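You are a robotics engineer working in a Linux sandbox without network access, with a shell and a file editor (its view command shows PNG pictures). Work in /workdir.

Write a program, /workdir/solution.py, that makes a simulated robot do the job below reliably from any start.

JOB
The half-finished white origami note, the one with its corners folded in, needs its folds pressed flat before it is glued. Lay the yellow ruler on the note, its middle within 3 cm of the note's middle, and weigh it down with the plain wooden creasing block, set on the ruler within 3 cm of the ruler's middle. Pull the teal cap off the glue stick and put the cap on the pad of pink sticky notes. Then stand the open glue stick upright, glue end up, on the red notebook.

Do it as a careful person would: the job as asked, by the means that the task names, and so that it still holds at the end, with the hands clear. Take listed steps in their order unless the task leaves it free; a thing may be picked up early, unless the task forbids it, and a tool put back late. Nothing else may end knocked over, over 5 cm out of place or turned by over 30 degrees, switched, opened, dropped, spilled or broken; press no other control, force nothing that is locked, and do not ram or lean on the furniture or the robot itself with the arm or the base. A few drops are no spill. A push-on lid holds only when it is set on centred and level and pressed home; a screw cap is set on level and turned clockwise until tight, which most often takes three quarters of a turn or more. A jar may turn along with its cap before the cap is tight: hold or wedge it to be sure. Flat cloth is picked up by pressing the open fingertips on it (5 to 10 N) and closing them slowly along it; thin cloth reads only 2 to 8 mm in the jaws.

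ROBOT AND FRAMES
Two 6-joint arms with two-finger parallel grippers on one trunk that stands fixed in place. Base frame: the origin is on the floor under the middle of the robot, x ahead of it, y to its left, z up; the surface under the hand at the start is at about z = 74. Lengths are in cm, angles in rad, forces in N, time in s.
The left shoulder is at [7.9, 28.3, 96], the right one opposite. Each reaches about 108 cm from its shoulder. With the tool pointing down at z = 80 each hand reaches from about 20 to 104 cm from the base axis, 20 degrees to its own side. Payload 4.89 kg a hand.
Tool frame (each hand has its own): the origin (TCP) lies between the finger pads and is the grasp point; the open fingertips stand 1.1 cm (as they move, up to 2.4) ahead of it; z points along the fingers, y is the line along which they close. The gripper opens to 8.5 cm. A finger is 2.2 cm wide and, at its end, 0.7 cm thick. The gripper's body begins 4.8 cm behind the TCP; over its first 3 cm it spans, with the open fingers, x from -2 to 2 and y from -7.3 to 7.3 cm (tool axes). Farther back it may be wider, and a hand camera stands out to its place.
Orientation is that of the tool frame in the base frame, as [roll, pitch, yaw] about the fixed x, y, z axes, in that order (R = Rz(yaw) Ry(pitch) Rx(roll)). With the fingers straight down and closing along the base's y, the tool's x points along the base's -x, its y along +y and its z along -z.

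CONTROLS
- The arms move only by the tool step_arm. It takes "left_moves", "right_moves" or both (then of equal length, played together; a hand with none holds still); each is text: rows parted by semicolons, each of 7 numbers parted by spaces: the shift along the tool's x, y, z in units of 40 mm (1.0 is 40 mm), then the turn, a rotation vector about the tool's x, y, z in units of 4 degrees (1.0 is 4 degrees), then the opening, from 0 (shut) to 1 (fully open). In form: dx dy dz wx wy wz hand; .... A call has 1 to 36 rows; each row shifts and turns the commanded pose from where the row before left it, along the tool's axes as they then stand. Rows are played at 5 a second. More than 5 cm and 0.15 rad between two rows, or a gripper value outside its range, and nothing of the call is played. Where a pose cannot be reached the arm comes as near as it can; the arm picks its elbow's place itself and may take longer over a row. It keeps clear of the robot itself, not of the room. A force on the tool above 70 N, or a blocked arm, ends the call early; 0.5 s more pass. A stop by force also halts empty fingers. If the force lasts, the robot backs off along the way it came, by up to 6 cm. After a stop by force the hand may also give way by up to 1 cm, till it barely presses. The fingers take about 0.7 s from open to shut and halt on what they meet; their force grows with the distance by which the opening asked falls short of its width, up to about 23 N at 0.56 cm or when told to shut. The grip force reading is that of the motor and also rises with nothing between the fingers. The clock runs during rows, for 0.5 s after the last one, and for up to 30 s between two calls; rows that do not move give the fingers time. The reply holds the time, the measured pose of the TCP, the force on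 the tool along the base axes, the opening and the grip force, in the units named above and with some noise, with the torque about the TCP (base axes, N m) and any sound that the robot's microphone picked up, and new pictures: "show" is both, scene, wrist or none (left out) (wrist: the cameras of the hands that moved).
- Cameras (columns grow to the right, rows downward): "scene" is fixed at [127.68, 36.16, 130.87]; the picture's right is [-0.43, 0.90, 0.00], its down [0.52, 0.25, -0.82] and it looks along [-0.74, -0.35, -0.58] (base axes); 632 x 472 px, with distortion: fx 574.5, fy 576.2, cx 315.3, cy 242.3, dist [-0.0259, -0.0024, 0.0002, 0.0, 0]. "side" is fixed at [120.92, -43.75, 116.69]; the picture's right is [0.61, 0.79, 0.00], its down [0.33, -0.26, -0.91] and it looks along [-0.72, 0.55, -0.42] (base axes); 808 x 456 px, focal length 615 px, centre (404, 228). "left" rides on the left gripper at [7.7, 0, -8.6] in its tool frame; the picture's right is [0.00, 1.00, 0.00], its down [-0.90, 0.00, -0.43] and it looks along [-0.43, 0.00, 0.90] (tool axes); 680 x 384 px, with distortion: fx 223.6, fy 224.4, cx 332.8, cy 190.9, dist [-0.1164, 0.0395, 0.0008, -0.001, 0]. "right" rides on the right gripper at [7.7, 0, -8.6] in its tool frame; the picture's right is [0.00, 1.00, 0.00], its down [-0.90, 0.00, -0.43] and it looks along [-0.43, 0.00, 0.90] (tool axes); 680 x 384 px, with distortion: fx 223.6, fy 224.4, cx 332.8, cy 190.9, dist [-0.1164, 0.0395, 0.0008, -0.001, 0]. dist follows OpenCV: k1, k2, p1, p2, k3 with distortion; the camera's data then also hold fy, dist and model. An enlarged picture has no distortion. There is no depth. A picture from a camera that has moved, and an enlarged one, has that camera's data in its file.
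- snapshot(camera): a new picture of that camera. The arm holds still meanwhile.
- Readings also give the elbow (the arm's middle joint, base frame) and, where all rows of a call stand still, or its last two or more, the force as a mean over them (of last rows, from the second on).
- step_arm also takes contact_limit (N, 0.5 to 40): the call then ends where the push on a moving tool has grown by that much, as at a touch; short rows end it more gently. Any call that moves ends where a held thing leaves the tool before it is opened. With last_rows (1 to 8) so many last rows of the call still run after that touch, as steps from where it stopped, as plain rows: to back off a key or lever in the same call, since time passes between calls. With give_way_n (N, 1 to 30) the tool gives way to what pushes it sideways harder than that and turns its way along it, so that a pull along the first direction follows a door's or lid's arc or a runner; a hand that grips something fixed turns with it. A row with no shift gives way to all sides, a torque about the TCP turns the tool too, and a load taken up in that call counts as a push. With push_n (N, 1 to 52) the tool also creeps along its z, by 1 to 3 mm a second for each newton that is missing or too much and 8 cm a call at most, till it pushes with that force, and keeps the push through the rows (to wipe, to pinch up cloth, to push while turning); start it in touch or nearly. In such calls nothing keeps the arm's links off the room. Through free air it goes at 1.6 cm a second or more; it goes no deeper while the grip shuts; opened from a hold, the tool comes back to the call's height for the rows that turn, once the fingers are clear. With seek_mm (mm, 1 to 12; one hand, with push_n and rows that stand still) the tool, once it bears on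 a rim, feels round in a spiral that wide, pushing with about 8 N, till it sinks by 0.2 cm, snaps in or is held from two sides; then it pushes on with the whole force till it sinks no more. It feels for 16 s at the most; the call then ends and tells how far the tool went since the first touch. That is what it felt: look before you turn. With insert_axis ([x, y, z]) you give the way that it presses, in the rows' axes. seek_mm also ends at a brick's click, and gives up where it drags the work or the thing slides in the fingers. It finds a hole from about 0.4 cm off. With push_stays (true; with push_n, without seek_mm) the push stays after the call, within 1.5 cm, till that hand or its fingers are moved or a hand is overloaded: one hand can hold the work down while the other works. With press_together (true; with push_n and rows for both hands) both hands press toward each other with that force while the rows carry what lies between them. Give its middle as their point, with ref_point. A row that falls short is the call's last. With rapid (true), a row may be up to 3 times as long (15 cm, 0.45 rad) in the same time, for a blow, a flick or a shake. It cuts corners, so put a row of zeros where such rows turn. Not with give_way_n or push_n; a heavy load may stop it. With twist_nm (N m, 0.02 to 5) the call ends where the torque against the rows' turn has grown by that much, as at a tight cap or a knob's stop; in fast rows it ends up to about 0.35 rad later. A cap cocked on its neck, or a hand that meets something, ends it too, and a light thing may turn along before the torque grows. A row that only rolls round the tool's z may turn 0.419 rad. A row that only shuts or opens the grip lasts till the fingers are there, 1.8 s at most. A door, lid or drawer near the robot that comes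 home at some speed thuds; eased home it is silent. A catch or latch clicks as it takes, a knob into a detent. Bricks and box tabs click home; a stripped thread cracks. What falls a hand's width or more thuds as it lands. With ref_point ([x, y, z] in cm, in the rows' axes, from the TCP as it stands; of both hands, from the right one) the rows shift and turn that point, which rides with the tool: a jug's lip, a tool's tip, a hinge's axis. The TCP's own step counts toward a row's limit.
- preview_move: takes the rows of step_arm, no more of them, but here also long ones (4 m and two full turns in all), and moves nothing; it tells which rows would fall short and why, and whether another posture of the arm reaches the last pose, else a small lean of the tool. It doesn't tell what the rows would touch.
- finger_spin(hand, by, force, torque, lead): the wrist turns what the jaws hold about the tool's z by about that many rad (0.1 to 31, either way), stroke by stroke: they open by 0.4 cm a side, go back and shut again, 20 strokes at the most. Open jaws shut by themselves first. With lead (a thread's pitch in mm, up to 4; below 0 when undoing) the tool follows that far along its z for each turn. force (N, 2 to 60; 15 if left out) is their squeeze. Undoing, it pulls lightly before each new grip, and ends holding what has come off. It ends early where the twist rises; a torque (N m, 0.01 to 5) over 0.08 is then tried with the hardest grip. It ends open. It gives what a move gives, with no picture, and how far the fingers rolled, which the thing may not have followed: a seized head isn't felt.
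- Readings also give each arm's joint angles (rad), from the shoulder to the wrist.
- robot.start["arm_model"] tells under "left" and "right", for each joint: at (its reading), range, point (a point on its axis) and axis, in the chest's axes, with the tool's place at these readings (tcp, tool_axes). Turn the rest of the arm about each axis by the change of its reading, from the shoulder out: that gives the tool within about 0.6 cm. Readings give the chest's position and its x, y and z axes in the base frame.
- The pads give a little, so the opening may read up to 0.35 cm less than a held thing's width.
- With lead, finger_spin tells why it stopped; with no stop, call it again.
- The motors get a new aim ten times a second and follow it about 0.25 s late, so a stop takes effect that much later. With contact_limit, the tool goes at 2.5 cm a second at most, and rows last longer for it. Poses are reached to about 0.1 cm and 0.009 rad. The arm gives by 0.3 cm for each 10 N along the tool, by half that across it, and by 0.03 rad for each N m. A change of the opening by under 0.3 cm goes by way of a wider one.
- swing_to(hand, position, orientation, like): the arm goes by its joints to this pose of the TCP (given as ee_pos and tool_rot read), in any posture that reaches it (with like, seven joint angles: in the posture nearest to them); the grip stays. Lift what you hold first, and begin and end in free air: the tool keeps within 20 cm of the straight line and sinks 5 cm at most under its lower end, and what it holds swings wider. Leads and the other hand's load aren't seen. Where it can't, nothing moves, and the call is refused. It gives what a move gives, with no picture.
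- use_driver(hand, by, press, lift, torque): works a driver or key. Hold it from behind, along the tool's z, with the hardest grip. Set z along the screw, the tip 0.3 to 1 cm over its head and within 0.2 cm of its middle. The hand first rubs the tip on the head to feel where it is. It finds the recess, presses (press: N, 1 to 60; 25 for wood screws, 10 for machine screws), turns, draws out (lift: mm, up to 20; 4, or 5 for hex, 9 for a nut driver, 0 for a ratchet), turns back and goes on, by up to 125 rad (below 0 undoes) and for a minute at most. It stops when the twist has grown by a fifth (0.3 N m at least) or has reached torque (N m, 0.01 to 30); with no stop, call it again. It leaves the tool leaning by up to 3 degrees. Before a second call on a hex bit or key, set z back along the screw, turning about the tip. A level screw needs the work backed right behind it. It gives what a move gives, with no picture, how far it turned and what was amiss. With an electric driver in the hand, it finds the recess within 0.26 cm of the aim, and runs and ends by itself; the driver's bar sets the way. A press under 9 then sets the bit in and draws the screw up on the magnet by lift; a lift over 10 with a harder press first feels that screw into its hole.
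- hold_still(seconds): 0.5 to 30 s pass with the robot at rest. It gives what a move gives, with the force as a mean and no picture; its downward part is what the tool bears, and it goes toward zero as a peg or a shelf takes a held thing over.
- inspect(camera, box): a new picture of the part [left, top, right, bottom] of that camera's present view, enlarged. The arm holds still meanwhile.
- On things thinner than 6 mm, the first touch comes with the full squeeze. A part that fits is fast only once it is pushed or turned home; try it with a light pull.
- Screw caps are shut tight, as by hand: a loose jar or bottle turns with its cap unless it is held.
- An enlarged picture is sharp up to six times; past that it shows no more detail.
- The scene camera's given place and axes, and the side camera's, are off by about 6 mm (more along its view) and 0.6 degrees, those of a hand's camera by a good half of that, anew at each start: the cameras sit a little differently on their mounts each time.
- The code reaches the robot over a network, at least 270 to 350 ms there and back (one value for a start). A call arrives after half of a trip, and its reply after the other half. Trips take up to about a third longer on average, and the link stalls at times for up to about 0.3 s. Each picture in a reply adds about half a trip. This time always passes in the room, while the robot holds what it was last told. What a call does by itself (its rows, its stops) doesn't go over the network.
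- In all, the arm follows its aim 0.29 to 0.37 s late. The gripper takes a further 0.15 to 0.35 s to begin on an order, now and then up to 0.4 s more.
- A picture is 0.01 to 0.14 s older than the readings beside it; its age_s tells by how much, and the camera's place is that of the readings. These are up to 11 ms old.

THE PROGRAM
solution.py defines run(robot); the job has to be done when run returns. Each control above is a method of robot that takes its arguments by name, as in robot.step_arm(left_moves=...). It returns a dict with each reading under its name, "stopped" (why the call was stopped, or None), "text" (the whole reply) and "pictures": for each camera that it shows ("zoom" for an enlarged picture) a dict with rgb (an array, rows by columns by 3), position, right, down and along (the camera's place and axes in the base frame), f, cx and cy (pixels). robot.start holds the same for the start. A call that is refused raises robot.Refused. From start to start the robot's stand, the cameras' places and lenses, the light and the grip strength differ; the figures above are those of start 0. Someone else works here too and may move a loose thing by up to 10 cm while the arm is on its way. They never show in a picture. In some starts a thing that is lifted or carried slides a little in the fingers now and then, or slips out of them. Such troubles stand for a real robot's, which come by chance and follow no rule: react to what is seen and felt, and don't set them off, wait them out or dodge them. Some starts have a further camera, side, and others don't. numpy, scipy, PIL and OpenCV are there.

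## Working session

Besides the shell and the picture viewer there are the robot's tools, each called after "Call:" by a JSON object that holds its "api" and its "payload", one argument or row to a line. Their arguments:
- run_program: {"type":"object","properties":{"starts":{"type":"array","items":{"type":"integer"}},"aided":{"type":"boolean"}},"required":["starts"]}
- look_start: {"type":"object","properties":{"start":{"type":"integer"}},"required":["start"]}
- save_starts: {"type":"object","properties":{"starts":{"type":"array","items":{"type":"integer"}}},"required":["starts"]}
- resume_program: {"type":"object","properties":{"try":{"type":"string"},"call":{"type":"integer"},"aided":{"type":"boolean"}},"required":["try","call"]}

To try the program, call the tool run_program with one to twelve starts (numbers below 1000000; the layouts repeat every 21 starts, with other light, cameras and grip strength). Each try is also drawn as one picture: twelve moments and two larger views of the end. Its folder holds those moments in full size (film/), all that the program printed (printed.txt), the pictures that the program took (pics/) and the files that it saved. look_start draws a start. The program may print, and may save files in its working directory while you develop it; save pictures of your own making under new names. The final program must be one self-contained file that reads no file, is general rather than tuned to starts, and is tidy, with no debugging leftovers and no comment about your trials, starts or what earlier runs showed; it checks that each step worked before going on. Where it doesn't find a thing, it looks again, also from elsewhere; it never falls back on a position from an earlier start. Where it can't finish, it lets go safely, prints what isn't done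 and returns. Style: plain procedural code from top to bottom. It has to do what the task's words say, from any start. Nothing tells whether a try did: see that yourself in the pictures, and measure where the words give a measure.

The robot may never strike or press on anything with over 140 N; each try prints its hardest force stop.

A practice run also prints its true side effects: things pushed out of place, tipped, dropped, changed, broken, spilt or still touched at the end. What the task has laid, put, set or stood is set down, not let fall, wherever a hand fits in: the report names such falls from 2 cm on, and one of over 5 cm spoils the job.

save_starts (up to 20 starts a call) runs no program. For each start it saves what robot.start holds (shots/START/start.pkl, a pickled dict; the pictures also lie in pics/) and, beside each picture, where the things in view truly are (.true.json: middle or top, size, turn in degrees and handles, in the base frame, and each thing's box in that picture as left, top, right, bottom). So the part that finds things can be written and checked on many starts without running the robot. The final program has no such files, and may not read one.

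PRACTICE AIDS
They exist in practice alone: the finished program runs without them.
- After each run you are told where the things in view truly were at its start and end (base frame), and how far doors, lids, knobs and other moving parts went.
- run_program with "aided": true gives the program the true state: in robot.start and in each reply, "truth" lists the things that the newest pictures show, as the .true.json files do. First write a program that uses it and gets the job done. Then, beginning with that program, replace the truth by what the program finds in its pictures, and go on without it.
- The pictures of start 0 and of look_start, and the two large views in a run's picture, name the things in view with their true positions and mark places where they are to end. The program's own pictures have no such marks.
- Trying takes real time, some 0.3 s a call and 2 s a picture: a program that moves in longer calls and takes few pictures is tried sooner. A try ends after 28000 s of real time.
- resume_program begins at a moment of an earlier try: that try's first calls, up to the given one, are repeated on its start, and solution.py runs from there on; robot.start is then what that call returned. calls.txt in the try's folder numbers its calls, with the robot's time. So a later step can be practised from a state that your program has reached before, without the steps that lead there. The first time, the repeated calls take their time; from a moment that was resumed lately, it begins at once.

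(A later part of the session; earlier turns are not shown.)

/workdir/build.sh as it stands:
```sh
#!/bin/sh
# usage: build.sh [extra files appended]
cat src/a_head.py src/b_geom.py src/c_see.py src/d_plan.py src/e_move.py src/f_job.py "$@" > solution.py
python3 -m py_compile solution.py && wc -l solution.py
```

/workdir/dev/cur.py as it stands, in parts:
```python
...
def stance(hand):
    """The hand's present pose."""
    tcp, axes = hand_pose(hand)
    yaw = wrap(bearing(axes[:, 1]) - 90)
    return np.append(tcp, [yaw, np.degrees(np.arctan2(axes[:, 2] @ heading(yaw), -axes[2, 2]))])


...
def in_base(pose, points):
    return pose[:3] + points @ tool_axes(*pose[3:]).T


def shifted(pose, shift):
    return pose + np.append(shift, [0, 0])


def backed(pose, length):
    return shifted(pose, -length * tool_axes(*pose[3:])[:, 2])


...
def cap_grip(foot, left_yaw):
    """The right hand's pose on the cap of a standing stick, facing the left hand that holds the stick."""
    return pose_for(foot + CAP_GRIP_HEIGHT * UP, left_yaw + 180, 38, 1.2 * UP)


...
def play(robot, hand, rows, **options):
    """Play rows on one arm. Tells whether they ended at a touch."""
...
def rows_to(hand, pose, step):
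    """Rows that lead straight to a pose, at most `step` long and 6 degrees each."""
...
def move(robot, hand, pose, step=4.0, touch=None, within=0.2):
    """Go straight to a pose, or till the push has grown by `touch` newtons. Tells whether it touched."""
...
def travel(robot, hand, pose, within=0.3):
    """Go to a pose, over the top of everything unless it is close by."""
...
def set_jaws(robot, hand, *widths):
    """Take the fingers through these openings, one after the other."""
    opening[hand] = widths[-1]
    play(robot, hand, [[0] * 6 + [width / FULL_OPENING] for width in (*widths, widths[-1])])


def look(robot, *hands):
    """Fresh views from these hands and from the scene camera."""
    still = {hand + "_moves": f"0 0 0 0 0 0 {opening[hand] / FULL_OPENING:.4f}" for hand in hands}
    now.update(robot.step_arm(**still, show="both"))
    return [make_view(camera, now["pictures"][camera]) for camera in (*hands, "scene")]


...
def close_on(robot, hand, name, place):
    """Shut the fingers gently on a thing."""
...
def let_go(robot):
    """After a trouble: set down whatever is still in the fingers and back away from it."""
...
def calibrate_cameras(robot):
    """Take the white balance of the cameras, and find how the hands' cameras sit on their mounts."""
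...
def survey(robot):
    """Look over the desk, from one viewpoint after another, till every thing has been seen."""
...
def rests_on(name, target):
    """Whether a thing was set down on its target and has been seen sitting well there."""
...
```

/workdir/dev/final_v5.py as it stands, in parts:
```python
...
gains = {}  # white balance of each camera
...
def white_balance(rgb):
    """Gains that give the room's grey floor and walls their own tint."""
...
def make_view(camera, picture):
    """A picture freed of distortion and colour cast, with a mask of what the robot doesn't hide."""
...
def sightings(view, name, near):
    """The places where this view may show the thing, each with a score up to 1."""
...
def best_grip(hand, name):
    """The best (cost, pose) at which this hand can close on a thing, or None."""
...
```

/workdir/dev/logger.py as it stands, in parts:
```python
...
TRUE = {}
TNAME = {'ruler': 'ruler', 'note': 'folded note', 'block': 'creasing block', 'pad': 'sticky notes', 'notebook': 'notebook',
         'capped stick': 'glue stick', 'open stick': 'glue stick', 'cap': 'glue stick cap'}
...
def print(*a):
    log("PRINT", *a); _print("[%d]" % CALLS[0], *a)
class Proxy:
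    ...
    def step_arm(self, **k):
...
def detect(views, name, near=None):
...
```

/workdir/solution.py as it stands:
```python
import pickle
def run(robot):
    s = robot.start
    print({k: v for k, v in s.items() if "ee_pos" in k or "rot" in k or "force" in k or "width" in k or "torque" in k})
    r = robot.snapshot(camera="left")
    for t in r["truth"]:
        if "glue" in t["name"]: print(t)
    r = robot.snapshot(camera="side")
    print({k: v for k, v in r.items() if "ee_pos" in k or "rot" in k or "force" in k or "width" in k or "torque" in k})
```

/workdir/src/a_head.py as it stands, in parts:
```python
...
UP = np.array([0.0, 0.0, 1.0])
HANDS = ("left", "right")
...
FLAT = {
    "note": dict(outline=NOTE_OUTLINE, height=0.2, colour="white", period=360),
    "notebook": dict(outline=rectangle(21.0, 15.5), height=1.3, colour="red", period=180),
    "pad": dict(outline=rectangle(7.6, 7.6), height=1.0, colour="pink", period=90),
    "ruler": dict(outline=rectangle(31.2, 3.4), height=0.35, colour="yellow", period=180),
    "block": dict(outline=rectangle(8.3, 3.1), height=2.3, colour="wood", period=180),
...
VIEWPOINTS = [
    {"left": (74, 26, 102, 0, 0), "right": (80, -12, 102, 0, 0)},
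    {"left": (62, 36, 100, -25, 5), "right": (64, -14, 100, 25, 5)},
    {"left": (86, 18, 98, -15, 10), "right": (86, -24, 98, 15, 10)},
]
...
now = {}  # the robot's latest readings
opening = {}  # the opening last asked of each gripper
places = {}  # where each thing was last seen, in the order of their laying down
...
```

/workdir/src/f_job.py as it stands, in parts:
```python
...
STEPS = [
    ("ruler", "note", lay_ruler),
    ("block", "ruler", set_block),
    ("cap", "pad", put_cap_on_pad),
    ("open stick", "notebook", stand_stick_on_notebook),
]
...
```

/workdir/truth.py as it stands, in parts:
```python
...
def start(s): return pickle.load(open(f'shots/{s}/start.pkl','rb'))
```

```bash
cd /workdir; cp dev/final_v5.py solution.py; ls runs/*/log.txt | tr '\n' ' '; for f in $(grep -l pull_cap runs/*/log.txt | tail -4); do echo $f; grep -A22 "CALL pull_cap" $f | cut -c1-170 | head -24; done; sed -n 120,150p runs/041_start59/calls.txt | tr '\n' ';' | sed 's/ s step_arm//g'; head -5 runs/041_start59/calls.txt; wc -l runs/040_start76/calls.txt; ls runs/040_start76/pics | tail -1
```

```text
runs/004_start1/log.txt runs/004_start12/log.txt runs/004_start14/log.txt runs/004_start18/log.txt runs/004_start2/log.txt runs/004_start9/log.txt runs/005_start1/log.txt runs/005_start14/log.txt runs/005_start3/log.txt runs/006_start10/log.txt runs/006_start11/log.txt runs/006_start13/log.txt runs/006_start15/log.txt runs/006_start16/log.txt runs/006_start17/log.txt runs/006_start19/log.txt runs/006_start4/log.txt runs/006_start5/log.txt runs/006_start6/log.txt runs/006_start7/log.txt runs/006_start8/log.txt runs/007_start0/log.txt runs/007_start14/log.txt runs/007_start4/log.txt runs/007_start5/log.txt runs/007_start8/log.txt runs/008_start14/log.txt runs/009_start1001/log.txt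 runs/009_start1002/log.txt runs/009_start1005/log.txt runs/009_start1010/log.txt runs/010_start1007/log.txt runs/010_start1008/log.txt runs/010_start1009/log.txt runs/010_start1101/log.txt runs/010_start1201/log.txt runs/011_start1009/log.txt runs/011_start1101/log.txt runs/011_start1201/log.txt runs/012_start1101/log.txt runs/012_start1401/log.txt runs/013_start1401/log.txt runs/013_start1501/log.txt runs/014_start20/log.txt runs/014_start21/log.txt runs/014_start22/log.txt runs/014_start23/log.txt runs/014_start24/log.txt runs/014_start25/log.txt runs/014_start26/log.txt runs/014_start27/log.txt runs/014_start28/log.txt runs/014_start29/log.txt runs/014_start30/log.txt runs/014_start31/log.txt runs/015_start30/log.txt runs/016_start30/log.txt runs/017_start30/log.txt runs/019_start47/log.txt runs/019_start48/log.txt runs/020_start48/log.txt runs/024_start55/log.txt runs/025_start55/log.txt runs/026_start50/log.txt runs/026_start52/log.txt runs/026_start55/log.txt runs/026_start59/log.txt runs/030_start59/log.txt runs/035_start68/log.txt runs/036_start71/log.txt runs/037_start75/log.txt runs/038_start75/log.txt runs/039_start75/log.txt runs/015_start30/log.txt
CALL pull_cap [87.98  0.04 74.  ] [87.98 -0.7  83.55 89.95 38.  ]
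  63 t247.3 R2 [ 60.22 -44.78 101.98  -0.03  -0.  ] w5.03 F[0.2, 0.3, 0.2]   
  64 t251.8 R17 [87.77 -6.62 94.85 89.93 38.1 ] w5.03 F[0.7, -0.5, 0.0]   
  65 t253.2 R2 [88.01 -6.28 90.57 89.93 38.22] w5.03 F[0.8, 0.9, 0.9]   
  66 t257.8 R9 [88.1  -0.48 83.48 89.96 37.7 ] w5.03 F[-1.4, -0.9, 0.3]  5 
  67 t259.0 R1 [87.98 -0.68 83.66 89.93 38.22] w5.03 F[0.6, 0.6, -0.1]  5 
  68 t261.8 R6 [87.98 -0.68 83.65 89.93 38.1 ] w2.44 F[-0.5, -0.1, 0.5]   
  69 t264.8 R10 [87.9  -0.71 87.51 89.93 38.1 ] w2.44 F[0.0, 0.4, 0.6]  35  heard: pop
  70 t266.8 R5 [87.87 -7.73 87.46 89.86 38.22] w2.44 F[0.6, 0.2, 0.3]   
CALL carry right (0.0, array([ 94.33, -13.12,  78.05,  20.  ,  38.  ]))
  71 t269.9 R9 [87.87 -7.72 81.54 89.86 38.22] w2.44 F[0.8, -0.4, 0.2]   
  72 t274.1 R16 [ 94.38 -13.14  81.61  20.15  37.82] w2.44 F[-0.6, 0.4, -0.2]   
  73 t275.2 R1 [ 94.37 -13.17  81.63  20.07  37.82] w2.44 F[0.2, 0.2, 0.5] both  
DET 73 pad near [ 95.59 -13.05] z74.0 yaw -0  right s0.88 b1.22 TRUE [ 95.  -13.   74.5] yaw -90.0 tilt 0 err 0.59 0.6s
CALL lower right
  74 t280.8 R36 [ 94.36 -13.11  78.04  20.07  37.82] w2.44 F[1.1, 0.9, 1.3]  3 stopped in row 17 (right hand): the force on the tool changed by as mu
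CALL release right
  75 t283.6 R4 [ 94.28 -13.17  78.02  20.07  37.82] w4.44 F[0.0, -0.2, 0.9]   
  76 t286.2 R8 [ 89.   -15.09  85.    20.07  37.82] w4.44 F[0.1, -0.1, -0.2]   
CALL release left
  77 t289.0 L4 [ 87.93   1.    77.34 -90.01  44.81] w4.50 F[0.2, 0.4, 0.2]   
  78 t291.6 L8 [ 87.93   7.37  83.66 -90.04  44.92] w4.50 F[-0.4, -0.1, 0.0]   
CALL survey
runs/026_start50/log.txt
CALL pull_cap [81.64  5.23 74.  ] [81.64  4.49 83.55 89.99 38.  ]
  109 t389.6 R2 [ 59.95 -44.87 101.99   0.32   0.4 ] w5.06 F[-0.5, -0.3, 0.8]   
  110 t394.1 R17 [81.83 -1.31 95.09 89.9  38.22] w5.06 F[-0.7, -0.5, -0.1]   
  111 t395.5 R2 [81.68 -0.96 90.77 89.83 37.87] w5.06 F[0.2, 0.8, 0.1]   
  112 t400.2 R10 [81.59  4.48 83.45 90.04 37.82] w5.06 F[0.3, -0.8, 0.7]  5 
  113 t403.4 R6 [81.64  4.44 83.46 90.   38.1 ] w2.46 F[1.0, -0.7, 3.2]   
  114 t406.4 R10 [81.41  4.4  87.16 89.87 37.87] w2.46 F[0.2, 0.4, -0.1]  35  heard: pop
  115 t408.4 R5 [81.56 -2.76 87.12 89.87 37.87] w2.46 F[-0.4, -0.2, -0.5]   
CALL carry right (0.0, array([99.18, -8.07, 77.86, 20.  , 38.  ]))
  116 t411.5 R9 [81.51 -2.59 81.29 89.87 37.87] w2.46 F[0.8, -0.1, 0.7]   
  117 t415.7 R16 [99.11 -7.87 81.54 20.29 38.22] w2.46 F[0.5, 0.1, -0.1]   
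  118 t417.0 R1 [99.25 -8.26 81.33 19.88 37.87] w2.46 F[0.2, 0.1, 0.8]   
  119 t418.2 R1 [99.2  -8.07 81.3  19.96 38.1 ] w2.46 F[-0.6, 0.6, 0.1]   
  120 t419.4 R1 [99.22 -8.08 81.35 19.96 38.22] w2.46 F[0.4, 0.4, -0.7] both  
DET 120 pad near [99.67 -8.05] z74.0 yaw 0  right s0.76 b1.08 TRUE [100.   -8.   74.5] yaw -90.0 tilt 0 err 0.33 0.4s
CALL lower right
  121 t424.6 R36 [99.3  -7.98 77.86 19.89 38.22] w2.46 F[0.2, -0.5, 0.5]  3 stopped in row 17 (right hand): the force on the tool changed by as mu
CALL release right
  122 t427.0 R4 [99.29 -7.97 77.85 19.89 38.22] w4.47 F[0.8, -0.8, -0.3]   
  123 t429.5 R8 [93.98 -9.92 84.9  19.93 38.22] w4.47 F[-0.5, -0.2, -0.6]   
CALL release left
  124 t432.3 L4 [ 81.64   6.08  77.32 -90.01  45.04] w4.52 F[0.8, -0.4, -0.4]   
  125 t434.9 L8 [ 81.64  12.46  83.67 -90.01  45.04] w4.52 F[0.1, 0.2, 0.4]   
runs/026_start52/log.txt
CALL pull_cap [85.69 -0.11 74.  ] [85.7  -0.84 83.55 90.35 38.  ]
  124 t439.4 R2 [ 59.81 -44.87 101.75   0.09   0.23] w5.00 F[-0.2, 0.1, 0.3]   
  125 t443.8 R17 [85.79 -6.43 95.05 90.1  37.99] w5.00 F[0.5, 0.8, 0.4]   
  126 t445.2 R2 [85.64 -6.4  90.48 90.56 37.99] w5.00 F[0.2, -0.3, -0.4]   
  127 t449.8 R9 [85.82 -0.93 83.52 90.04 37.87] w5.00 F[0.2, 0.2, 0.6]  5 
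  128 t452.8 R6 [85.78 -0.95 83.56 90.19 37.99] w2.43 F[-2.9, -0.2, 0.5]   
  129 t455.7 R10 [85.78 -0.96 87.43 90.08 37.59] w2.43 F[0.7, 0.0, 0.2]  35  heard: pop
  130 t457.7 R5 [85.8  -7.9  87.32 90.12 37.99] w2.43 F[0.2, 0.4, 0.2]   
CALL carry right (0.0, array([ 99.19, -13.81,  77.96,  20.  ,  38.  ]))
  131 t460.9 R9 [85.93 -7.98 81.45 90.12 37.99] w2.43 F[-0.3, 0.7, -0.5]   
  132 t465.1 R16 [ 99.2  -13.72  81.54  20.34  37.99] w2.43 F[1.0, 1.0, -0.4]   
  133 t466.3 R1 [ 99.2  -13.72  81.54  20.34  37.99] w2.43 F[0.8, -0.5, 0.3] both  
DET 133 pad near [ 99.74 -13.04] z74.0 yaw -1  right s0.78 b0.90 TRUE [100.  -13.   74.5] yaw -90.0 tilt 0 err 0.26 0.6s
CALL lower right
  134 t472.0 R36 [ 99.1  -13.73  77.93  20.34  37.99] w2.43 F[-0.2, 0.4, 0.9]  3 stopped in row 18 (right hand): the force on the tool changed by as mu
CALL release right
  135 t474.6 R4 [ 99.11 -13.74  77.94  20.33  37.82] w4.50 F[-0.7, 0.5, -0.3]   
  136 t477.2 R8 [ 93.96 -15.65  84.95  20.3   37.99] w4.50 F[0.0, -1.0, 0.3]   
CALL release left
  137 t480.0 L4 [ 85.69   0.67  77.35 -89.65  45.03] w4.53 F[0.4, 0.6, -0.5]   
  138 t482.6 L8 [ 85.74   7.05  83.67 -89.57  45.03] w4.53 F[-0.3, -0.1, 0.7]   
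CALL survey
  139 t484.2 L3 [ 85.82   7.11  95.04 -89.65  45.03] w8.52 F[-0.2, -0.8, -0.1]   
runs/026_start55/log.txt
CALL pull_cap [85.67  0.17 74.  ] [85.67 -0.57 83.55 90.04 38.  ]
  90 t316.6 R2 [ 60.16 -45.02 102.04  -0.09  -0.29] w5.01 F[0.1, -0.5, 0.6]   
  91 t321.1 R17 [85.54 -6.08 95.05 90.22 38.22] w5.01 F[0.3, -0.2, -0.5]   
  92 t322.4 R2 [85.67 -6.04 90.55 90.27 37.82] w5.01 F[-0.5, -0.4, 0.2]   
  93 t326.9 R9 [85.61 -0.58 83.54 89.72 37.93] w5.01 F[-0.3, -1.5, -0.5]  5 
  94 t329.6 R6 [85.66 -0.6  83.57 89.63 37.93] w2.44 F[0.9, -0.1, 1.1]   
  95 t332.6 R10 [85.66 -0.56 87.4  89.8  37.87] w2.44 F[-0.7, 0.4, 0.5]  35  heard: pop
  96 t334.6 R5 [85.61 -7.62 87.4  89.64 37.87] w2.44 F[1.1, -0.1, -0.3]   
CALL carry right (0.0, array([ 99.11, -13.61,  77.97,  20.  ,  38.  ]))
  97 t337.5 R9 [85.72 -7.57 81.51 89.69 37.76] w2.44 F[-0.1, -0.6, 0.0]   
  98 t341.6 R16 [ 99.09 -13.59  81.28  20.1   37.82] w2.44 F[0.5, 0.1, -0.3]   
  99 t342.7 R1 [ 99.09 -13.59  81.31  20.1   37.82] w2.44 F[-0.6, 0.4, 0.8] both  
DET 99 pad near [ 99.79 -13.06] z74.0 yaw -1  right s0.79 b1.15 TRUE [100.  -13.   74.5] yaw -90.0 tilt 0 err 0.22 0.5s
CALL lower right
  100 t348.0 R36 [ 99.1  -13.61  77.91  20.1   37.82] w2.44 F[0.4, -0.8, -0.1]  3 stopped in row 17 (right hand): the force on the tool changed by as mu
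CALL release right
  101 t350.5 R4 [ 99.09 -13.61  77.91  20.1   37.82] w4.42 F[-0.1, -0.2, 0.9]   
  102 t353.0 R8 [ 93.93 -15.48  84.9   20.19  37.59] w4.42 F[0.4, -0.1, -0.4]   
CALL release left
  103 t355.3 L4 [ 85.66   0.88  77.27 -90.    44.98] w4.48 F[0.4, 0.2, -0.3]   
  104 t357.9 L8 [ 85.68   7.2   83.64 -89.88  45.03] w4.48 F[0.2, 0.6, 0.2]   
CALL survey
  105 t359.4 L3 [ 85.69   7.35  94.99 -89.96  44.92] w8.49 F[-0.2, -0.3, 0.2]   
120 326.6;121 329.1;122 330.7;123 334.3;124 338.1;125 340.1;126 351.9;127 353.7;128 358.2;129 359.6;130 360.8;131 363.1;132 364.2;133 366.3;134 370.9;135 372.1;136 376.0;137 377.8;138 379.7;139 384.3;140 385.6;141 390.1;142 391.3;143 394.2;144 396.0;145 399.0;146 400.9;147 403.9;148 408.1;149 409.2;150 413.7;1 2.0 s step_arm
2 3.8 s step_arm
3 4.9 s step_arm
4 7.0 s step_arm
5 28.0 s step_arm
150 runs/040_start76/calls.txt
171_scene.png
```

```bash
cd /workdir; cat > dev/exp3.py <<'E'


# ---- experiment: the pull
def tell(robot, tag):
    r = robot.snapshot(camera="left")
    t = {t["name"]: t for t in r["truth"]}
    print(tag, *[(t[n]["centre"], t[n]["tilt"]) for n in ("glue stick", "glue stick cap") if n in t],
          "L", stance("left"), now["left_force"], now["left_grip_width"], now["left_grasp_force"],
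          "R", stance("right")[:3], now["right_force"], now["right_grasp_force"])
def _run(robot):
    now.update(robot.start); opening.update(left=7.0, right=8.5)
    tell(robot, "open")
    p = stance("left")
    foot = in_base(p, 1.15 * UP); foot[2] = 74
    places["capped stick"] = dict(xy=foot[:2], yaw=0., z=74., lying=False)
    close_on(robot, "left", "capped stick", places["capped stick"])
    tell(robot, "closed")
    pose = cap_grip(foot, p[3])
    set_jaws(robot, "right", 5.0)
    travel(robot, "right", backed(pose, 9))
    move(robot, "right", pose, step=1.0, touch=5)
    close_on(robot, "right", "cap", dict(xy=foot[:2], yaw=0.0, z=foot[2] + 6.6, lying=False))
    tell(robot, "both")
    s = stance("right")
    for i in range(1, 9):
        play(robot, "right", rows_to("right", shifted(s, 0.4 * i * UP), 0.2))
        tell(robot, "pull %d %s" % (i, "pop" * ("pop" in now["text"])))
E
./build.sh dev/logger.py dev/exp3.py
```

```text
1275 solution.py
```

Call:
{"api": "resume_program", "payload": {
  "try": "041_start59",
  "call": 135,
  "aided": true
}}

```text
start 59: the program ran to its end; ended at 415 s after 28 calls; force stops 0; side effects: glue stick is still touched; glue stick/cap is still touched; picture: runs/043_start59/film.png
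truly, at the start (base frame, cm): ruler middle [65.5, 18.9, 74.1], turned -90.0 degrees; folded note middle [82.1, -22.0, 74.4]; creasing block middle [80.0, 2.0, 75.2], turned -90.0 degrees; glue stick middle [93.0, 0.0, 78.5], turned -90.0 degrees; notebook middle [87.0, 18.0, 74.6], turned -90.0 degrees; glue stick cap middle [93.0, 0.0, 82.2], turned -90.0 degrees; sticky notes middle [100.0, -13.0, 74.5], turned -90.0 degrees
truly, at the end (base frame, cm): ruler middle [81.5, -21.7, 74.2], turned -59.0 degrees; folded note middle [82.1, -22.1, 74.1]; creasing block middle [81.3, -21.9, 75.6], turned -58.0 degrees; glue stick middle [85.1, 0.2, 79.0], turned -120.0 degrees; notebook middle [87.0, 18.0, 74.6], turned -90.0 degrees; glue stick cap middle [85.2, 0.2, 84.3], turned -121.0 degrees; sticky notes middle [100.0, -13.0, 74.5], turned -90.0 degrees; hole punch middle [108.7, 29.9, 76.2], turned -84.0 degrees; hole punch lever middle [109.8, 30.0, 79.5], turned to -0.0 degrees (shut 0.0, open 27.0); pencil pot middle [106.0, -36.9, 78.8], turned -90.0 degrees
truly, parts that move: hole punch lever turns from 0 (shut) to 27 (open) degrees: -0 at the start, -0 to -0 on the way, -0 at the end; embosser lever turns from 0 (shut) to 18 (open) degrees: -0 at the start, -0 to -0 on the way, -0 at the end
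[0] open ([85.5, 0.1, 78.5], 0) ([85.5, 0.1, 82.2], 0) L [ 85.14   0.89  77.4  -90.36  44.98] [-0.7, 0.1, 0.2] 7.09 0.1 R [ 59.94 -45.07 102.23] [0.6, -0.4, 0.0] 0.1
[2] closed ([85.1, 0.0, 78.5], 0) ([85.1, 0.0, 82.2], 0) L [ 85.14   0.9   77.41 -90.36  44.98] [-0.4, 0.1, 0.0] 2.46 23.9 R [ 59.94 -45.06 102.23] [0.0, -0.3, -0.1] 0.1
[9] both ([85.1, 0.1, 78.5], 0) ([85.1, 0.1, 82.2], 0) L [ 85.15   0.93  77.41 -90.36  44.98] [0.0, -0.4, -0.4] 2.46 23.3 R [85.12 -0.74 83.54] [0.8, 0.3, 0.4] 23.5
[10] pull 1  ([85.2, 0.2, 78.9], 0) ([85.2, 0.2, 82.5], 0) L [ 85.14   0.95  77.32 -90.36  44.92] [0.0, 0.0, 0.8] 2.46 22.5 R [85.17 -0.6  83.9 ] [0.2, 0.2, 2.0] 23.7
[11] pull 2  ([85.1, 0.0, 79.1], 0) ([85.0, 0.0, 82.7], 0) L [ 85.06   0.8   77.51 -90.45  44.98] [-3.4, -3.5, 1.7] 2.46 23.0 R [85.   -0.77 84.07] [3.5, 3.2, -1.7] 23.7
[12] pull 3  ([85.3, 0.2, 79.6], 0) ([85.3, 0.2, 83.2], 0) L [ 85.27   0.89  77.97 -90.44  45.38] [0.9, -2.1, 8.4] 2.46 22.6 R [85.23 -0.62 84.52] [0.4, 0.9, -10.0] 24.3
[13] pull 4  ([85.1, 0.1, 79.2], 0) ([85.1, 0.1, 82.8], 1) L [ 85.1    0.87  77.64 -90.41  44.98] [-1.5, -1.7, 4.5] 2.46 22.3 R [85.13 -0.8  85.32] [2.4, 1.7, -5.5] 26.0
[14] pull 5  ([85.1, 0.1, 79.3], 0) ([85.1, 0.1, 83.0], 0) L [ 85.11   0.85  77.75 -90.39  45.09] [-3.2, -2.7, 6.9] 2.46 23.3 R [85.1  -0.81 85.42] [3.8, 3.0, -6.8] 25.8
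[15] pull 6 pop ([85.1, 0.2, 78.9], 1) ([85.1, 0.1, 83.7], 1) L [ 85.16   0.95  77.37 -90.34  44.86] [-1.1, 0.1, -1.0] 2.46 23.1 R [85.11 -0.8  86.22] [0.5, 0.2, 0.2] 25.4
[16] pull 7  ([85.1, 0.3, 79.0], 0) ([85.1, 0.3, 83.9], 1) L [ 85.11   0.97  77.41 -90.32  45.09] [-0.9, 1.6, 1.0] 2.46 22.7 R [85.08 -0.66 86.37] [2.0, -0.7, -0.4] 25.5
[17] pull 8  ([85.1, 0.2, 79.0], 1) ([85.2, 0.2, 84.3], 1) L [ 85.14   0.94  77.38 -90.36  44.98] [-0.2, 0.4, -0.1] 2.46 22.2 R [85.15 -0.71 86.75] [-0.1, 0.0, 0.7] 25.2
```

```bash
cd /workdir; cat > dev/exp4.py <<'E'


# ---- experiment: go on from a moment at which the cap is off
MAXR = 3
def _run(robot):
    now.update(robot.start); opening.update(left=8.5, right=8.5)
    for hand in HANDS[::-1]:
        travel(robot, hand, VIEWPOINTS[0][hand], within=3)
    robot.start.update(robot.step_arm(left_moves="0 0 0 0 0 0 1", right_moves="0 0 0 0 0 0 1", show="both"))
    now.update(robot.start)
    calibrate_cameras(robot)
    views = look(robot, *HANDS)
    for n in FLAT:
        p = detect(views, n) if n != "block" else None
        places[n] = p or dict(xy=np.array(TRUE[TNAME[n]]["centre"][:2]), yaw=121, z=74.55, camera="right")
    for n in ("open stick", "cap"):
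        places[n] = dict(xy=np.array(TRUE[TNAME[n]]["centre"][:2]), yaw=0, z=74, lying=False, camera=None)
    for rounds_left in range(MAXR, -1, -1):
        try:
            survey(robot)
            undone = [action for name, target, action in STEPS if not rests_on(name, target)]
            if not undone or not rounds_left:
                break
            undone[0](robot)
        except (Trouble, robot.Refused) as trouble:
            print(f"Trouble: {trouble}", now["left_joint angles"], now["right_joint angles"])
            let_go(robot)
    print([rests_on(a, b) for a, b, _ in STEPS])
E
./build.sh dev/logger.py dev/exp4.py
```

```text
1276 solution.py
```

Call:
{"api": "resume_program", "payload": {
  "try": "041_start59",
  "call": 165,
  "aided": true
}}

```text
start 59: the program ran to its end; ended at 648 s after 72 calls; force stops 0; side effects: none; picture: runs/044_start59/film.png
truly, at the start (base frame, cm): ruler middle [65.5, 18.9, 74.1], turned -90.0 degrees; folded note middle [82.1, -22.0, 74.4]; creasing block middle [80.0, 2.0, 75.2], turned -90.0 degrees; glue stick middle [93.0, 0.0, 78.5], turned -90.0 degrees; notebook middle [87.0, 18.0, 74.6], turned -90.0 degrees; glue stick cap middle [93.0, 0.0, 82.2], turned -90.0 degrees; sticky notes middle [100.0, -13.0, 74.5], turned -90.0 degrees
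truly, at the end (base frame, cm): ruler middle [81.5, -21.7, 74.2], turned -59.0 degrees; folded note middle [82.1, -22.1, 74.1]; creasing block middle [81.3, -21.9, 75.6], turned -58.0 degrees; glue stick middle [86.9, 17.7, 79.8], turned -70.0 degrees; notebook middle [87.0, 18.0, 74.6], turned -90.0 degrees; glue stick cap middle [100.0, -13.1, 76.5], turned 170.0 degrees; sticky notes middle [100.0, -13.0, 74.5], turned -90.0 degrees; pencil middle [107.9, -36.1, 82.7], turned -89.0 degrees; origami square middle [70.5, 57.0, 74.0]; hole punch lever middle [109.8, 30.0, 79.5], turned to -0.0 degrees (shut 0.0, open 27.0); colored pencil middle [107.9, -37.7, 82.7], turned -91.0 degrees; pencil pot middle [106.0, -36.9, 78.8], turned -90.0 degrees; hole punch middle [108.7, 29.9, 76.2], turned -84.0 degrees
truly, parts that move: hole punch lever turns from 0 (shut) to 27 (open) degrees: -0 at the start, -0 to -0 on the way, -0 at the end; embosser lever turns from 0 (shut) to 18 (open) degrees: -0 at the start, -0 to -0 on the way, -0 at the end; pencil sharpener crank turns from 0 (shut) to 360 (open) degrees: 0 at the start, 0 to 0 on the way, 0 at the end
[72] [True, True, True, True]
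```

```bash
cd /workdir; grep -v "DET.* \(note\|notebook\|pad\|ruler\|block\) " runs/044_start59/log.txt | cut -c1-260 | sed -n 8,70p
```

```text
DET 6 open stick near [85.62 -4.05] z74.0 yaw 278 LYING right s0.66 b0.86 TRUE [85.6 -4.1 75.3] yaw -175.0 tilt 90 err 0.06 0.8s
DET 6 cap near [ 99.6  -13.11] z75.0 yaw 8  right s0.67 b1.23 TRUE [100.  -13.1  76.5] yaw 170.0 tilt 0 err 0.40 0.4s
DET 6 open stick near [86.33 -3.93] z74.0 yaw 275 LYING scene s0.70 b0.40 TRUE [85.6 -4.1 75.3] yaw -175.0 tilt 90 err 0.75 0.2s
DET 6 cap near [100.71 -12.68] z75.0 yaw 6  scene s0.69 b0.40 TRUE [100.  -13.1  76.5] yaw 170.0 tilt 0 err 0.82 0.1s
CALL stand_stick_up open stick
CALL take right open stick
  7 t499.6 L8 [ 59.96  51.63 101.96  -0.32   0.17] w8.50 F[-1.0, 0.4, -0.4]   
  8 t501.3 R2 [ 80.07 -12.35 102.07   0.09   0.  ] w5.04 F[-0.1, -0.4, -0.4]   
  9 t505.5 R16 [ 87.09 -14.94  95.11 -82.04 -44.98] w5.04 F[0.2, 0.7, 0.3]   
  10 t506.9 R2 [ 86.85 -14.72  87.29 -81.86 -45.09] w5.04 F[1.0, 0.4, 0.4]   
  11 t508.1 R1 [ 86.93 -14.78  87.25 -82.06 -44.98] w5.04 F[0.1, -0.2, 0.7] both  
DET 11 open stick near [85.58 -3.91] z74.0 yaw 276 LYING right s0.83 b1.04 TRUE [85.6 -4.1 75.3] yaw -175.0 tilt 90 err 0.19 0.5s
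  12 t510.4 R2 [ 86.29 -10.57  83.09 -84.34 -44.98] w5.04 F[-0.5, -0.2, 0.1]   
  13 t511.5 R1 [ 86.29 -10.57  83.07 -84.49 -45.04] w5.04 F[-0.5, -0.1, 0.8] both  
DET 13 open stick near [85.57 -2.87] z74.0 yaw 276 LYING right s0.64 b0.83 TRUE [85.6 -4.1 75.3] yaw -175.0 tilt 90 err 1.23 0.8s
  14 t513.8 R1 [ 86.34  -9.6   82.94 -83.4  -45.04] w5.04 F[0.3, -0.2, 0.6]   
  15 t515.0 R1 [ 86.33  -9.6   82.94 -83.5  -45.03] w5.04 F[-0.1, -0.4, 0.4] both  
DET 15 open stick near [85.69 -3.93] z74.0 yaw 275 LYING right s0.86 b1.05 TRUE [85.6 -4.1 75.3] yaw -175.0 tilt 90 err 0.19 0.7s
  16 t517.3 R1 [ 86.41 -10.63  82.84 -84.43 -45.04] w5.04 F[0.5, 0.6, -0.5]   
  17 t518.5 R1 [ 86.42 -10.64  82.85 -84.43 -45.04] w5.04 F[0.1, 0.4, -0.2] both  
DET 17 open stick near [85.57 -2.88] z74.0 yaw 276 LYING right s0.64 b0.83 TRUE [85.6 -4.1 75.3] yaw -175.0 tilt 90 err 1.22 0.6s
  18 t520.7 R1 [ 86.43  -9.65  83.03 -84.49 -44.98] w5.04 F[-0.2, 0.2, 0.6]   
  19 t521.8 R1 [ 86.44  -9.66  83.04 -84.49 -44.98] w5.04 F[-0.2, -0.5, 0.3] both  
DET 19 open stick near [85.68 -3.97] z74.0 yaw 276 LYING right s0.85 b1.05 TRUE [85.6 -4.1 75.3] yaw -175.0 tilt 90 err 0.15 0.6s
  20 t524.0 R1 [ 86.29 -10.56  83.01 -83.71 -44.98] w5.04 F[-0.5, -0.1, 0.2]   
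  21 t525.1 R1 [ 86.29 -10.56  83.   -83.75 -44.98] w5.04 F[-0.3, -0.8, -0.5] both  
DET 21 open stick near [85.65 -3.94] z74.0 yaw 276 LYING right s0.85 b1.04 TRUE [85.6 -4.1 75.3] yaw -175.0 tilt 90 err 0.17 0.7s
  22 t530.8 R9 [ 85.8   -4.31  76.33 -84.15 -44.98] w5.04 F[0.1, -0.2, -0.6]  5 
  23 t532.0 R1 [ 85.56  -4.27  76.69 -84.75 -45.04] w5.04 F[0.0, -0.8, -0.7]  5 
  24 t533.1 R1 [ 85.57  -4.27  76.67 -84.71 -44.98] w5.04 F[-0.1, -0.1, 1.6] both  
  25 t535.9 R5 [ 85.57  -4.27  76.67 -84.71 -44.98] w2.40 F[0.9, -0.2, 0.5]   
  26 t537.6 R2 [ 85.57  -4.27  76.67 -84.71 -44.98] w2.40 F[-0.2, 0.3, -0.4]   
CALL carry right (np.float64(0.6967839785526246), array([ 84.38,   0.63,  78.82, -25.  ,  45.  ]))
  27 t543.2 R7 [ 85.62  -4.42  81.11 -84.74 -44.98] w2.40 F[-0.1, -0.5, -0.2]   
  28 t549.1 R25 [ 84.34   0.75  81.12 -24.95  44.92] w2.40 F[0.2, 0.4, -0.7]   
CALL lower right
  29 t552.4 R36 [ 84.32   0.75  78.94 -24.96  45.09] w2.40 F[-0.1, 0.1, -0.2]  3 stopped in row 12 (right hand): the force on the tool changed by as mu
CALL release right
  30 t555.2 R4 [ 84.31   0.75  78.92 -24.96  45.09] w4.38 F[0.7, -0.2, 0.1]   
  31 t557.8 R8 [ 78.57   3.5   85.15 -24.87  45.09] w4.38 F[0.1, 0.8, -0.4]   
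CALL survey
  32 t560.0 R3 [ 78.52   3.58  94.75 -24.76  44.81] w8.51 F[-0.1, 0.3, -0.1]   
  33 t562.7 R9 [ 79.97 -12.08 102.28  -0.03  -0.11] w8.51 F[-0.4, -1.0, 0.1]   
  34 t566.1 L8 [ 74.05  26.18 102.07   0.21   0.11] w8.50 F[0.9, -0.6, -1.1]   
  35 t568.2 L1 [ 74.05  26.17 102.07   0.21  -0.  ] w8.50 F[-1.1, 0.1, -0.2] R1 [ 80.02 -12.09 102.26  -0.03  -0.23] w8.51 F[0.4, 0.5, 0.4] both  
DET 35 open stick near [85.42  0.06] z74.0 yaw -1  right s0.80 b1.65 TRUE [85.7  0.1 78.5] yaw -70.0 tilt 0 err 0.28 0.3s
DET 35 cap near [ 99.57 -13.15] z75.0 yaw 5  right s0.66 b1.24 TRUE [100.  -13.1  76.5] yaw 170.0 tilt 0 err 0.44 0.4s
CALL take left open stick
  36 t579.0 R10 [ 59.96 -44.89 101.78  -0.03   0.17] w8.51 F[0.2, -0.5, -0.4]   
  37 t580.8 L2 [ 74.05  26.13 102.07   0.21  -0.  ] w7.00 F[0.0, -0.3, 0.0]   
  38 t583.7 L10 [ 75.86   6.49  94.8  -35.23  44.81] w7.00 F[0.4, 0.0, -0.1]   
  39 t585.0 L2 [ 76.14   6.62  87.68 -35.31  44.92] w7.00 F[1.4, 0.2, 0.0]   
  40 t586.3 L1 [ 76.1    6.68  87.67 -35.16  44.81] w7.00 F[0.0, 0.2, -0.3] both  
DET 40 open stick near [85.14  0.46] z74.0 yaw -0  left s0.68 b0.95 TRUE [85.7  0.1 78.5] yaw -70.0 tilt 0 err 0.67 0.4s
  41 t588.5 L2 [ 79.21   4.25  83.96 -34.76  45.21] w7.00 F[0.1, 0.3, 0.0]   
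  42 t589.7 L1 [ 79.29   4.68  83.71 -35.16  44.92] w7.00 F[-0.5, -0.4, 0.1]   
  43 t590.8 L1 [ 79.32   4.69  83.7  -35.18  44.92] w7.00 F[0.1, -0.7, -0.5] both  
DET 43 open stick near [85.27  0.31] z74.0 yaw -1  left s0.68 b0.95 TRUE [85.7  0.1 78.5] yaw -70.0 tilt 0 err 0.48 0.4s
  44 t592.8 L1 [ 79.42   4.45  83.69 -35.18  44.92] w7.00 F[-0.7, 0.2, 0.1]   
  45 t597.3 L9 [ 84.51   0.86  77.49 -34.64  44.92] w7.00 F[0.7, 0.5, -0.2]  5 
  46 t598.5 L1 [ 84.64   0.73  77.24 -35.15  45.32] w7.00 F[0.3, 0.7, -0.3]  5 
  47 t599.6 L1 [ 84.63   0.74  77.25 -35.15  45.32] w7.00 F[0.3, 0.4, -0.5] both  
  48 t602.4 L5 [ 84.63   0.74  77.24 -35.07  45.32] w2.47 F[0.8, 0.4, 0.2]   
```

```bash
cd /workdir; cat > off.py <<'E'
import pickle, json, numpy as np, importlib.util, sys
from PIL import Image
from scipy.spatial.transform import Rotation
np.set_printoptions(precision=2, suppress=True, linewidth=200)
def load(path):
    spec=importlib.util.spec_from_file_location('S',path); S=importlib.util.module_from_spec(spec); spec.loader.exec_module(S); return S
def pic(run,n,c):
    f='runs/%s/pics/%03d_%s'%(run,n,c); p=json.load(open(f+'.json')); p['rgb']=np.array(Image.open(f+'.png').convert('RGB')); return p
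C=np.array([[0,1,0],[-.9048,0,-.4258],[-.4258,0,.9048]]).T
def state(S,pkl):
    d=pickle.load(open(pkl,'rb')); S.now.update(d['now'])
    for k in ('places','held','gains','mount_error'):
        getattr(S,k).clear(); getattr(S,k).update(d[k])
def views(S,run,n,hands,width=None):
    for h in hands:
        p=pic(run,n,h); R=np.column_stack([p['right'],p['down'],p['along']])@C.T
        S.now[h+'_tool_rot']=Rotation.from_matrix(R).as_euler('xyz'); S.now[h+'_ee_pos']=np.array(p['position'])-R@[7.7,0,-8.6]
        if width: S.now[h+'_grip_width']=width
    return [S.make_view(c,pic(run,n,c)) for c in (*hands,'scene')]
def show(p): return p and "%s z%.1f yaw %.0f %s %s s%.2f"%(p['xy'],p['z'],p['yaw'],'LY' if p.get('lying') else '',p['camera'],p['score'])
E
cat > /tmp/o.py <<'E'
from off import *
S=load('dev/final_v5.py')
for n,hands,pk,w in ((185,('left','right'),6,8.5),(190,('right',),11,5.),(203,('left','right'),6,8.5),(208,('left',),40,5.),(212,('left','right'),6,8.5)):
    state(S,'runs/044_start59/look%03d.pkl'%pk)
    S.gains.clear()
    for c in ('left','right','scene'): S.gains[c]=S.white_balance(pic('041_start59',0,c)['rgb'])
    near=dict(xy=np.array([85.6,-4.1]),yaw=276,z=74,lying=True)
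    vs=views(S,'041_start59',n,hands,w)
    print(n,[S.stance(h) for h in hands])
    for v in vs: print('   ',[show(p) for p in S.sightings(v,'open stick',near)])
    p=S.detect(vs,'open stick',near); print('  =>',show(p)); S.places['open stick']=p
    print('  ',[S.best_grip(h,'open stick') for h in S.HANDS])
E
PYTHONPATH=. python3 /tmp/o.py
```

```text
Traceback (most recent call last):
  File "/tmp/o.py", line 2, in <module>
    S=load('dev/final_v5.py')
  File "/workdir/off.py", line 6, in load
    spec=importlib.util.spec_from_file_location('S',path); S=importlib.util.module_from_spec(spec); spec.loader.exec_module(S); return S
                                                                                                    ~~~~~~~~~~~~~~~~~~~~~~~^^^
  File "/workdir/dev/final_v5.py", line 9, in <module>
    import cv2
ModuleNotFoundError: No module named 'cv2'
```

```bash
cd /workdir; echo $PYTHONPATH; cp /tmp/o.py o1.py; python3 o1.py
```

```text
185 [array([ 74.16,  26.14, 101.98,  -0.28,   0.51]), array([ 79.84, -12.  , 102.08,   0.19,   0.27])]
    ['[85.41 -0.64] z74.0 yaw -1  left s0.26', '[85.66 -2.44] z74.0 yaw -0  left s0.28', '[81.84 -2.54] z74.0 yaw 217 LY left s0.55', '[81.12 -0.92] z74.0 yaw 192 LY left s0.43']
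    ['[85.73 -4.15] z74.0 yaw 6  right s0.27', '[85.57 -4.31] z74.0 yaw 278 LY right s0.71', '[85.56 -4.31] z74.0 yaw 277 LY right s0.71']
    ['[86.19 -2.15] z74.0 yaw -0  scene s0.41', '[85.8  -0.39] z74.0 yaw -2  scene s0.27', '[ 98.36 -10.67] z75.0 yaw 126 LY scene s0.63', '[86.34 -3.91] z74.0 yaw 276 LY scene s0.69']
  => [85.62 -4.29] z74.0 yaw 278 LY right s0.71
   [(np.float64(6.474465947042878), array([ 85.49,  -3.29,  76.53, -82.45,   0.  ])), (np.float64(1.024465947042878), array([ 85.66,  -4.64,  76.61, -82.45, -45.  ]))]
190 [array([ 87.24, -15.28,  87.21, -83.17, -44.7 ])]
    ['[85.85 -5.15] z74.0 yaw 12  right s0.72', '[ 97.29 -10.95] z75.0 yaw 155 LY right s0.60', '[ 97.3  -10.96] z75.0 yaw 155 LY right s0.60']
    ['[86.17 -2.08] z74.0 yaw 10  scene s0.41', '[85.84 -0.37] z74.0 yaw -9  scene s0.27', '[ 98.37 -10.69] z75.0 yaw 126 LY scene s0.62', '[86.34 -3.91] z74.0 yaw 275 LY scene s0.69']
  => [ 97.33 -10.95] z75.0 yaw 155 LY right s0.60
   [(np.float64(11.191254897661965), array([ 97.  , -10.79,  77.61, -24.95,  45.  ])), (np.float64(4.191254897661966), array([ 97.  , -10.79,  77.61, 155.05, -45.  ]))]
203 [array([ 74.24,  25.86, 101.94,   0.2 ,   0.32]), array([ 80.01, -12.07, 102.1 ,   0.03,   0.26])]
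    ['[85.32 -0.6 ] z74.0 yaw -2  left s0.27', '[85.65 -2.38] z74.0 yaw 6  left s0.29', '[82.29 -2.95] z74.0 yaw 227 LY left s0.53', '[81.05 -0.93] z74.0 yaw 192 LY left s0.43']
    ['[85.48 -4.16] z74.0 yaw 5  right s0.31', '[85.59 -4.39] z74.0 yaw 277 LY right s0.72', '[85.59 -4.39] z74.0 yaw 278 LY right s0.72']
    ['[86.18 -2.09] z74.0 yaw 8  scene s0.42', '[85.79 -0.41] z74.0 yaw -5  scene s0.27', '[ 98.36 -10.66] z75.0 yaw 126 LY scene s0.63', '[86.34 -3.91] z74.0 yaw 276 LY scene s0.69']
  => [85.64 -4.36] z74.0 yaw 278 LY right s0.72
   [(np.float64(6.474503526213971), array([ 85.5 ,  -3.37,  76.53, -82.45,   0.  ])), (np.float64(1.0245035262139714), array([ 85.68,  -4.72,  76.61, -82.45, -45.  ]))]
208 [array([ 86.78,  -3.76,  88.99, -35.14,  45.61])]
    ['[85.64 -2.38] z74.0 yaw 5  left s0.45', '[85.64 -2.39] z74.0 yaw 12  left s0.45', '[85.52 -4.71] z74.0 yaw 275 LY left s0.61', '[84.93 -4.65] z74.0 yaw 256 LY left s0.55']
    ['[85.8 -0.4] z74.0 yaw -2  scene s0.27', '[ 98.38 -10.69] z75.0 yaw 126 LY scene s0.63', '[86.33 -3.92] z74.0 yaw 276 LY scene s0.69']
  => [85.54 -4.7 ] z74.0 yaw 275 LY left s0.61
   [(np.float64(6.498621741670899), array([ 85.45,  -3.7 ,  76.53, -84.86,   0.  ])), (np.float64(1.048621741670899), array([ 85.57,  -5.05,  76.61, -84.86, -45.  ]))]
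212 [array([ 74.02,  26.12, 101.92,   0.15,   0.47]), array([ 79.96, -12.15, 102.42,  -0.01,   0.27])]
    ['[85.8  -2.36] z74.0 yaw -2  left s0.28', '[81.38 -2.64] z74.0 yaw 217 LY left s0.53', '[80.98 -1.03] z74.0 yaw 193 LY left s0.42']
    ['[85.5  -4.24] z74.0 yaw 3  right s0.32', '[85.63 -4.2 ] z74.0 yaw 278 LY right s0.68', '[85.63 -4.2 ] z74.0 yaw 278 LY right s0.68']
    ['[86.19 -2.1 ] z74.0 yaw 9  scene s0.41', '[85.81 -0.38] z74.0 yaw -2  scene s0.27', '[ 98.37 -10.68] z75.0 yaw 126 LY scene s0.63', '[86.33 -3.92] z74.0 yaw 276 LY scene s0.69']
  => [85.68 -4.18] z74.0 yaw 278 LY right s0.68
   [(np.float64(6.469206885261421), array([ 85.54,  -3.19,  76.53, -81.92,   0.  ])), (np.float64(1.0192068852614216), array([ 85.73,  -4.53,  76.61, -81.92, -45.  ]))]
```

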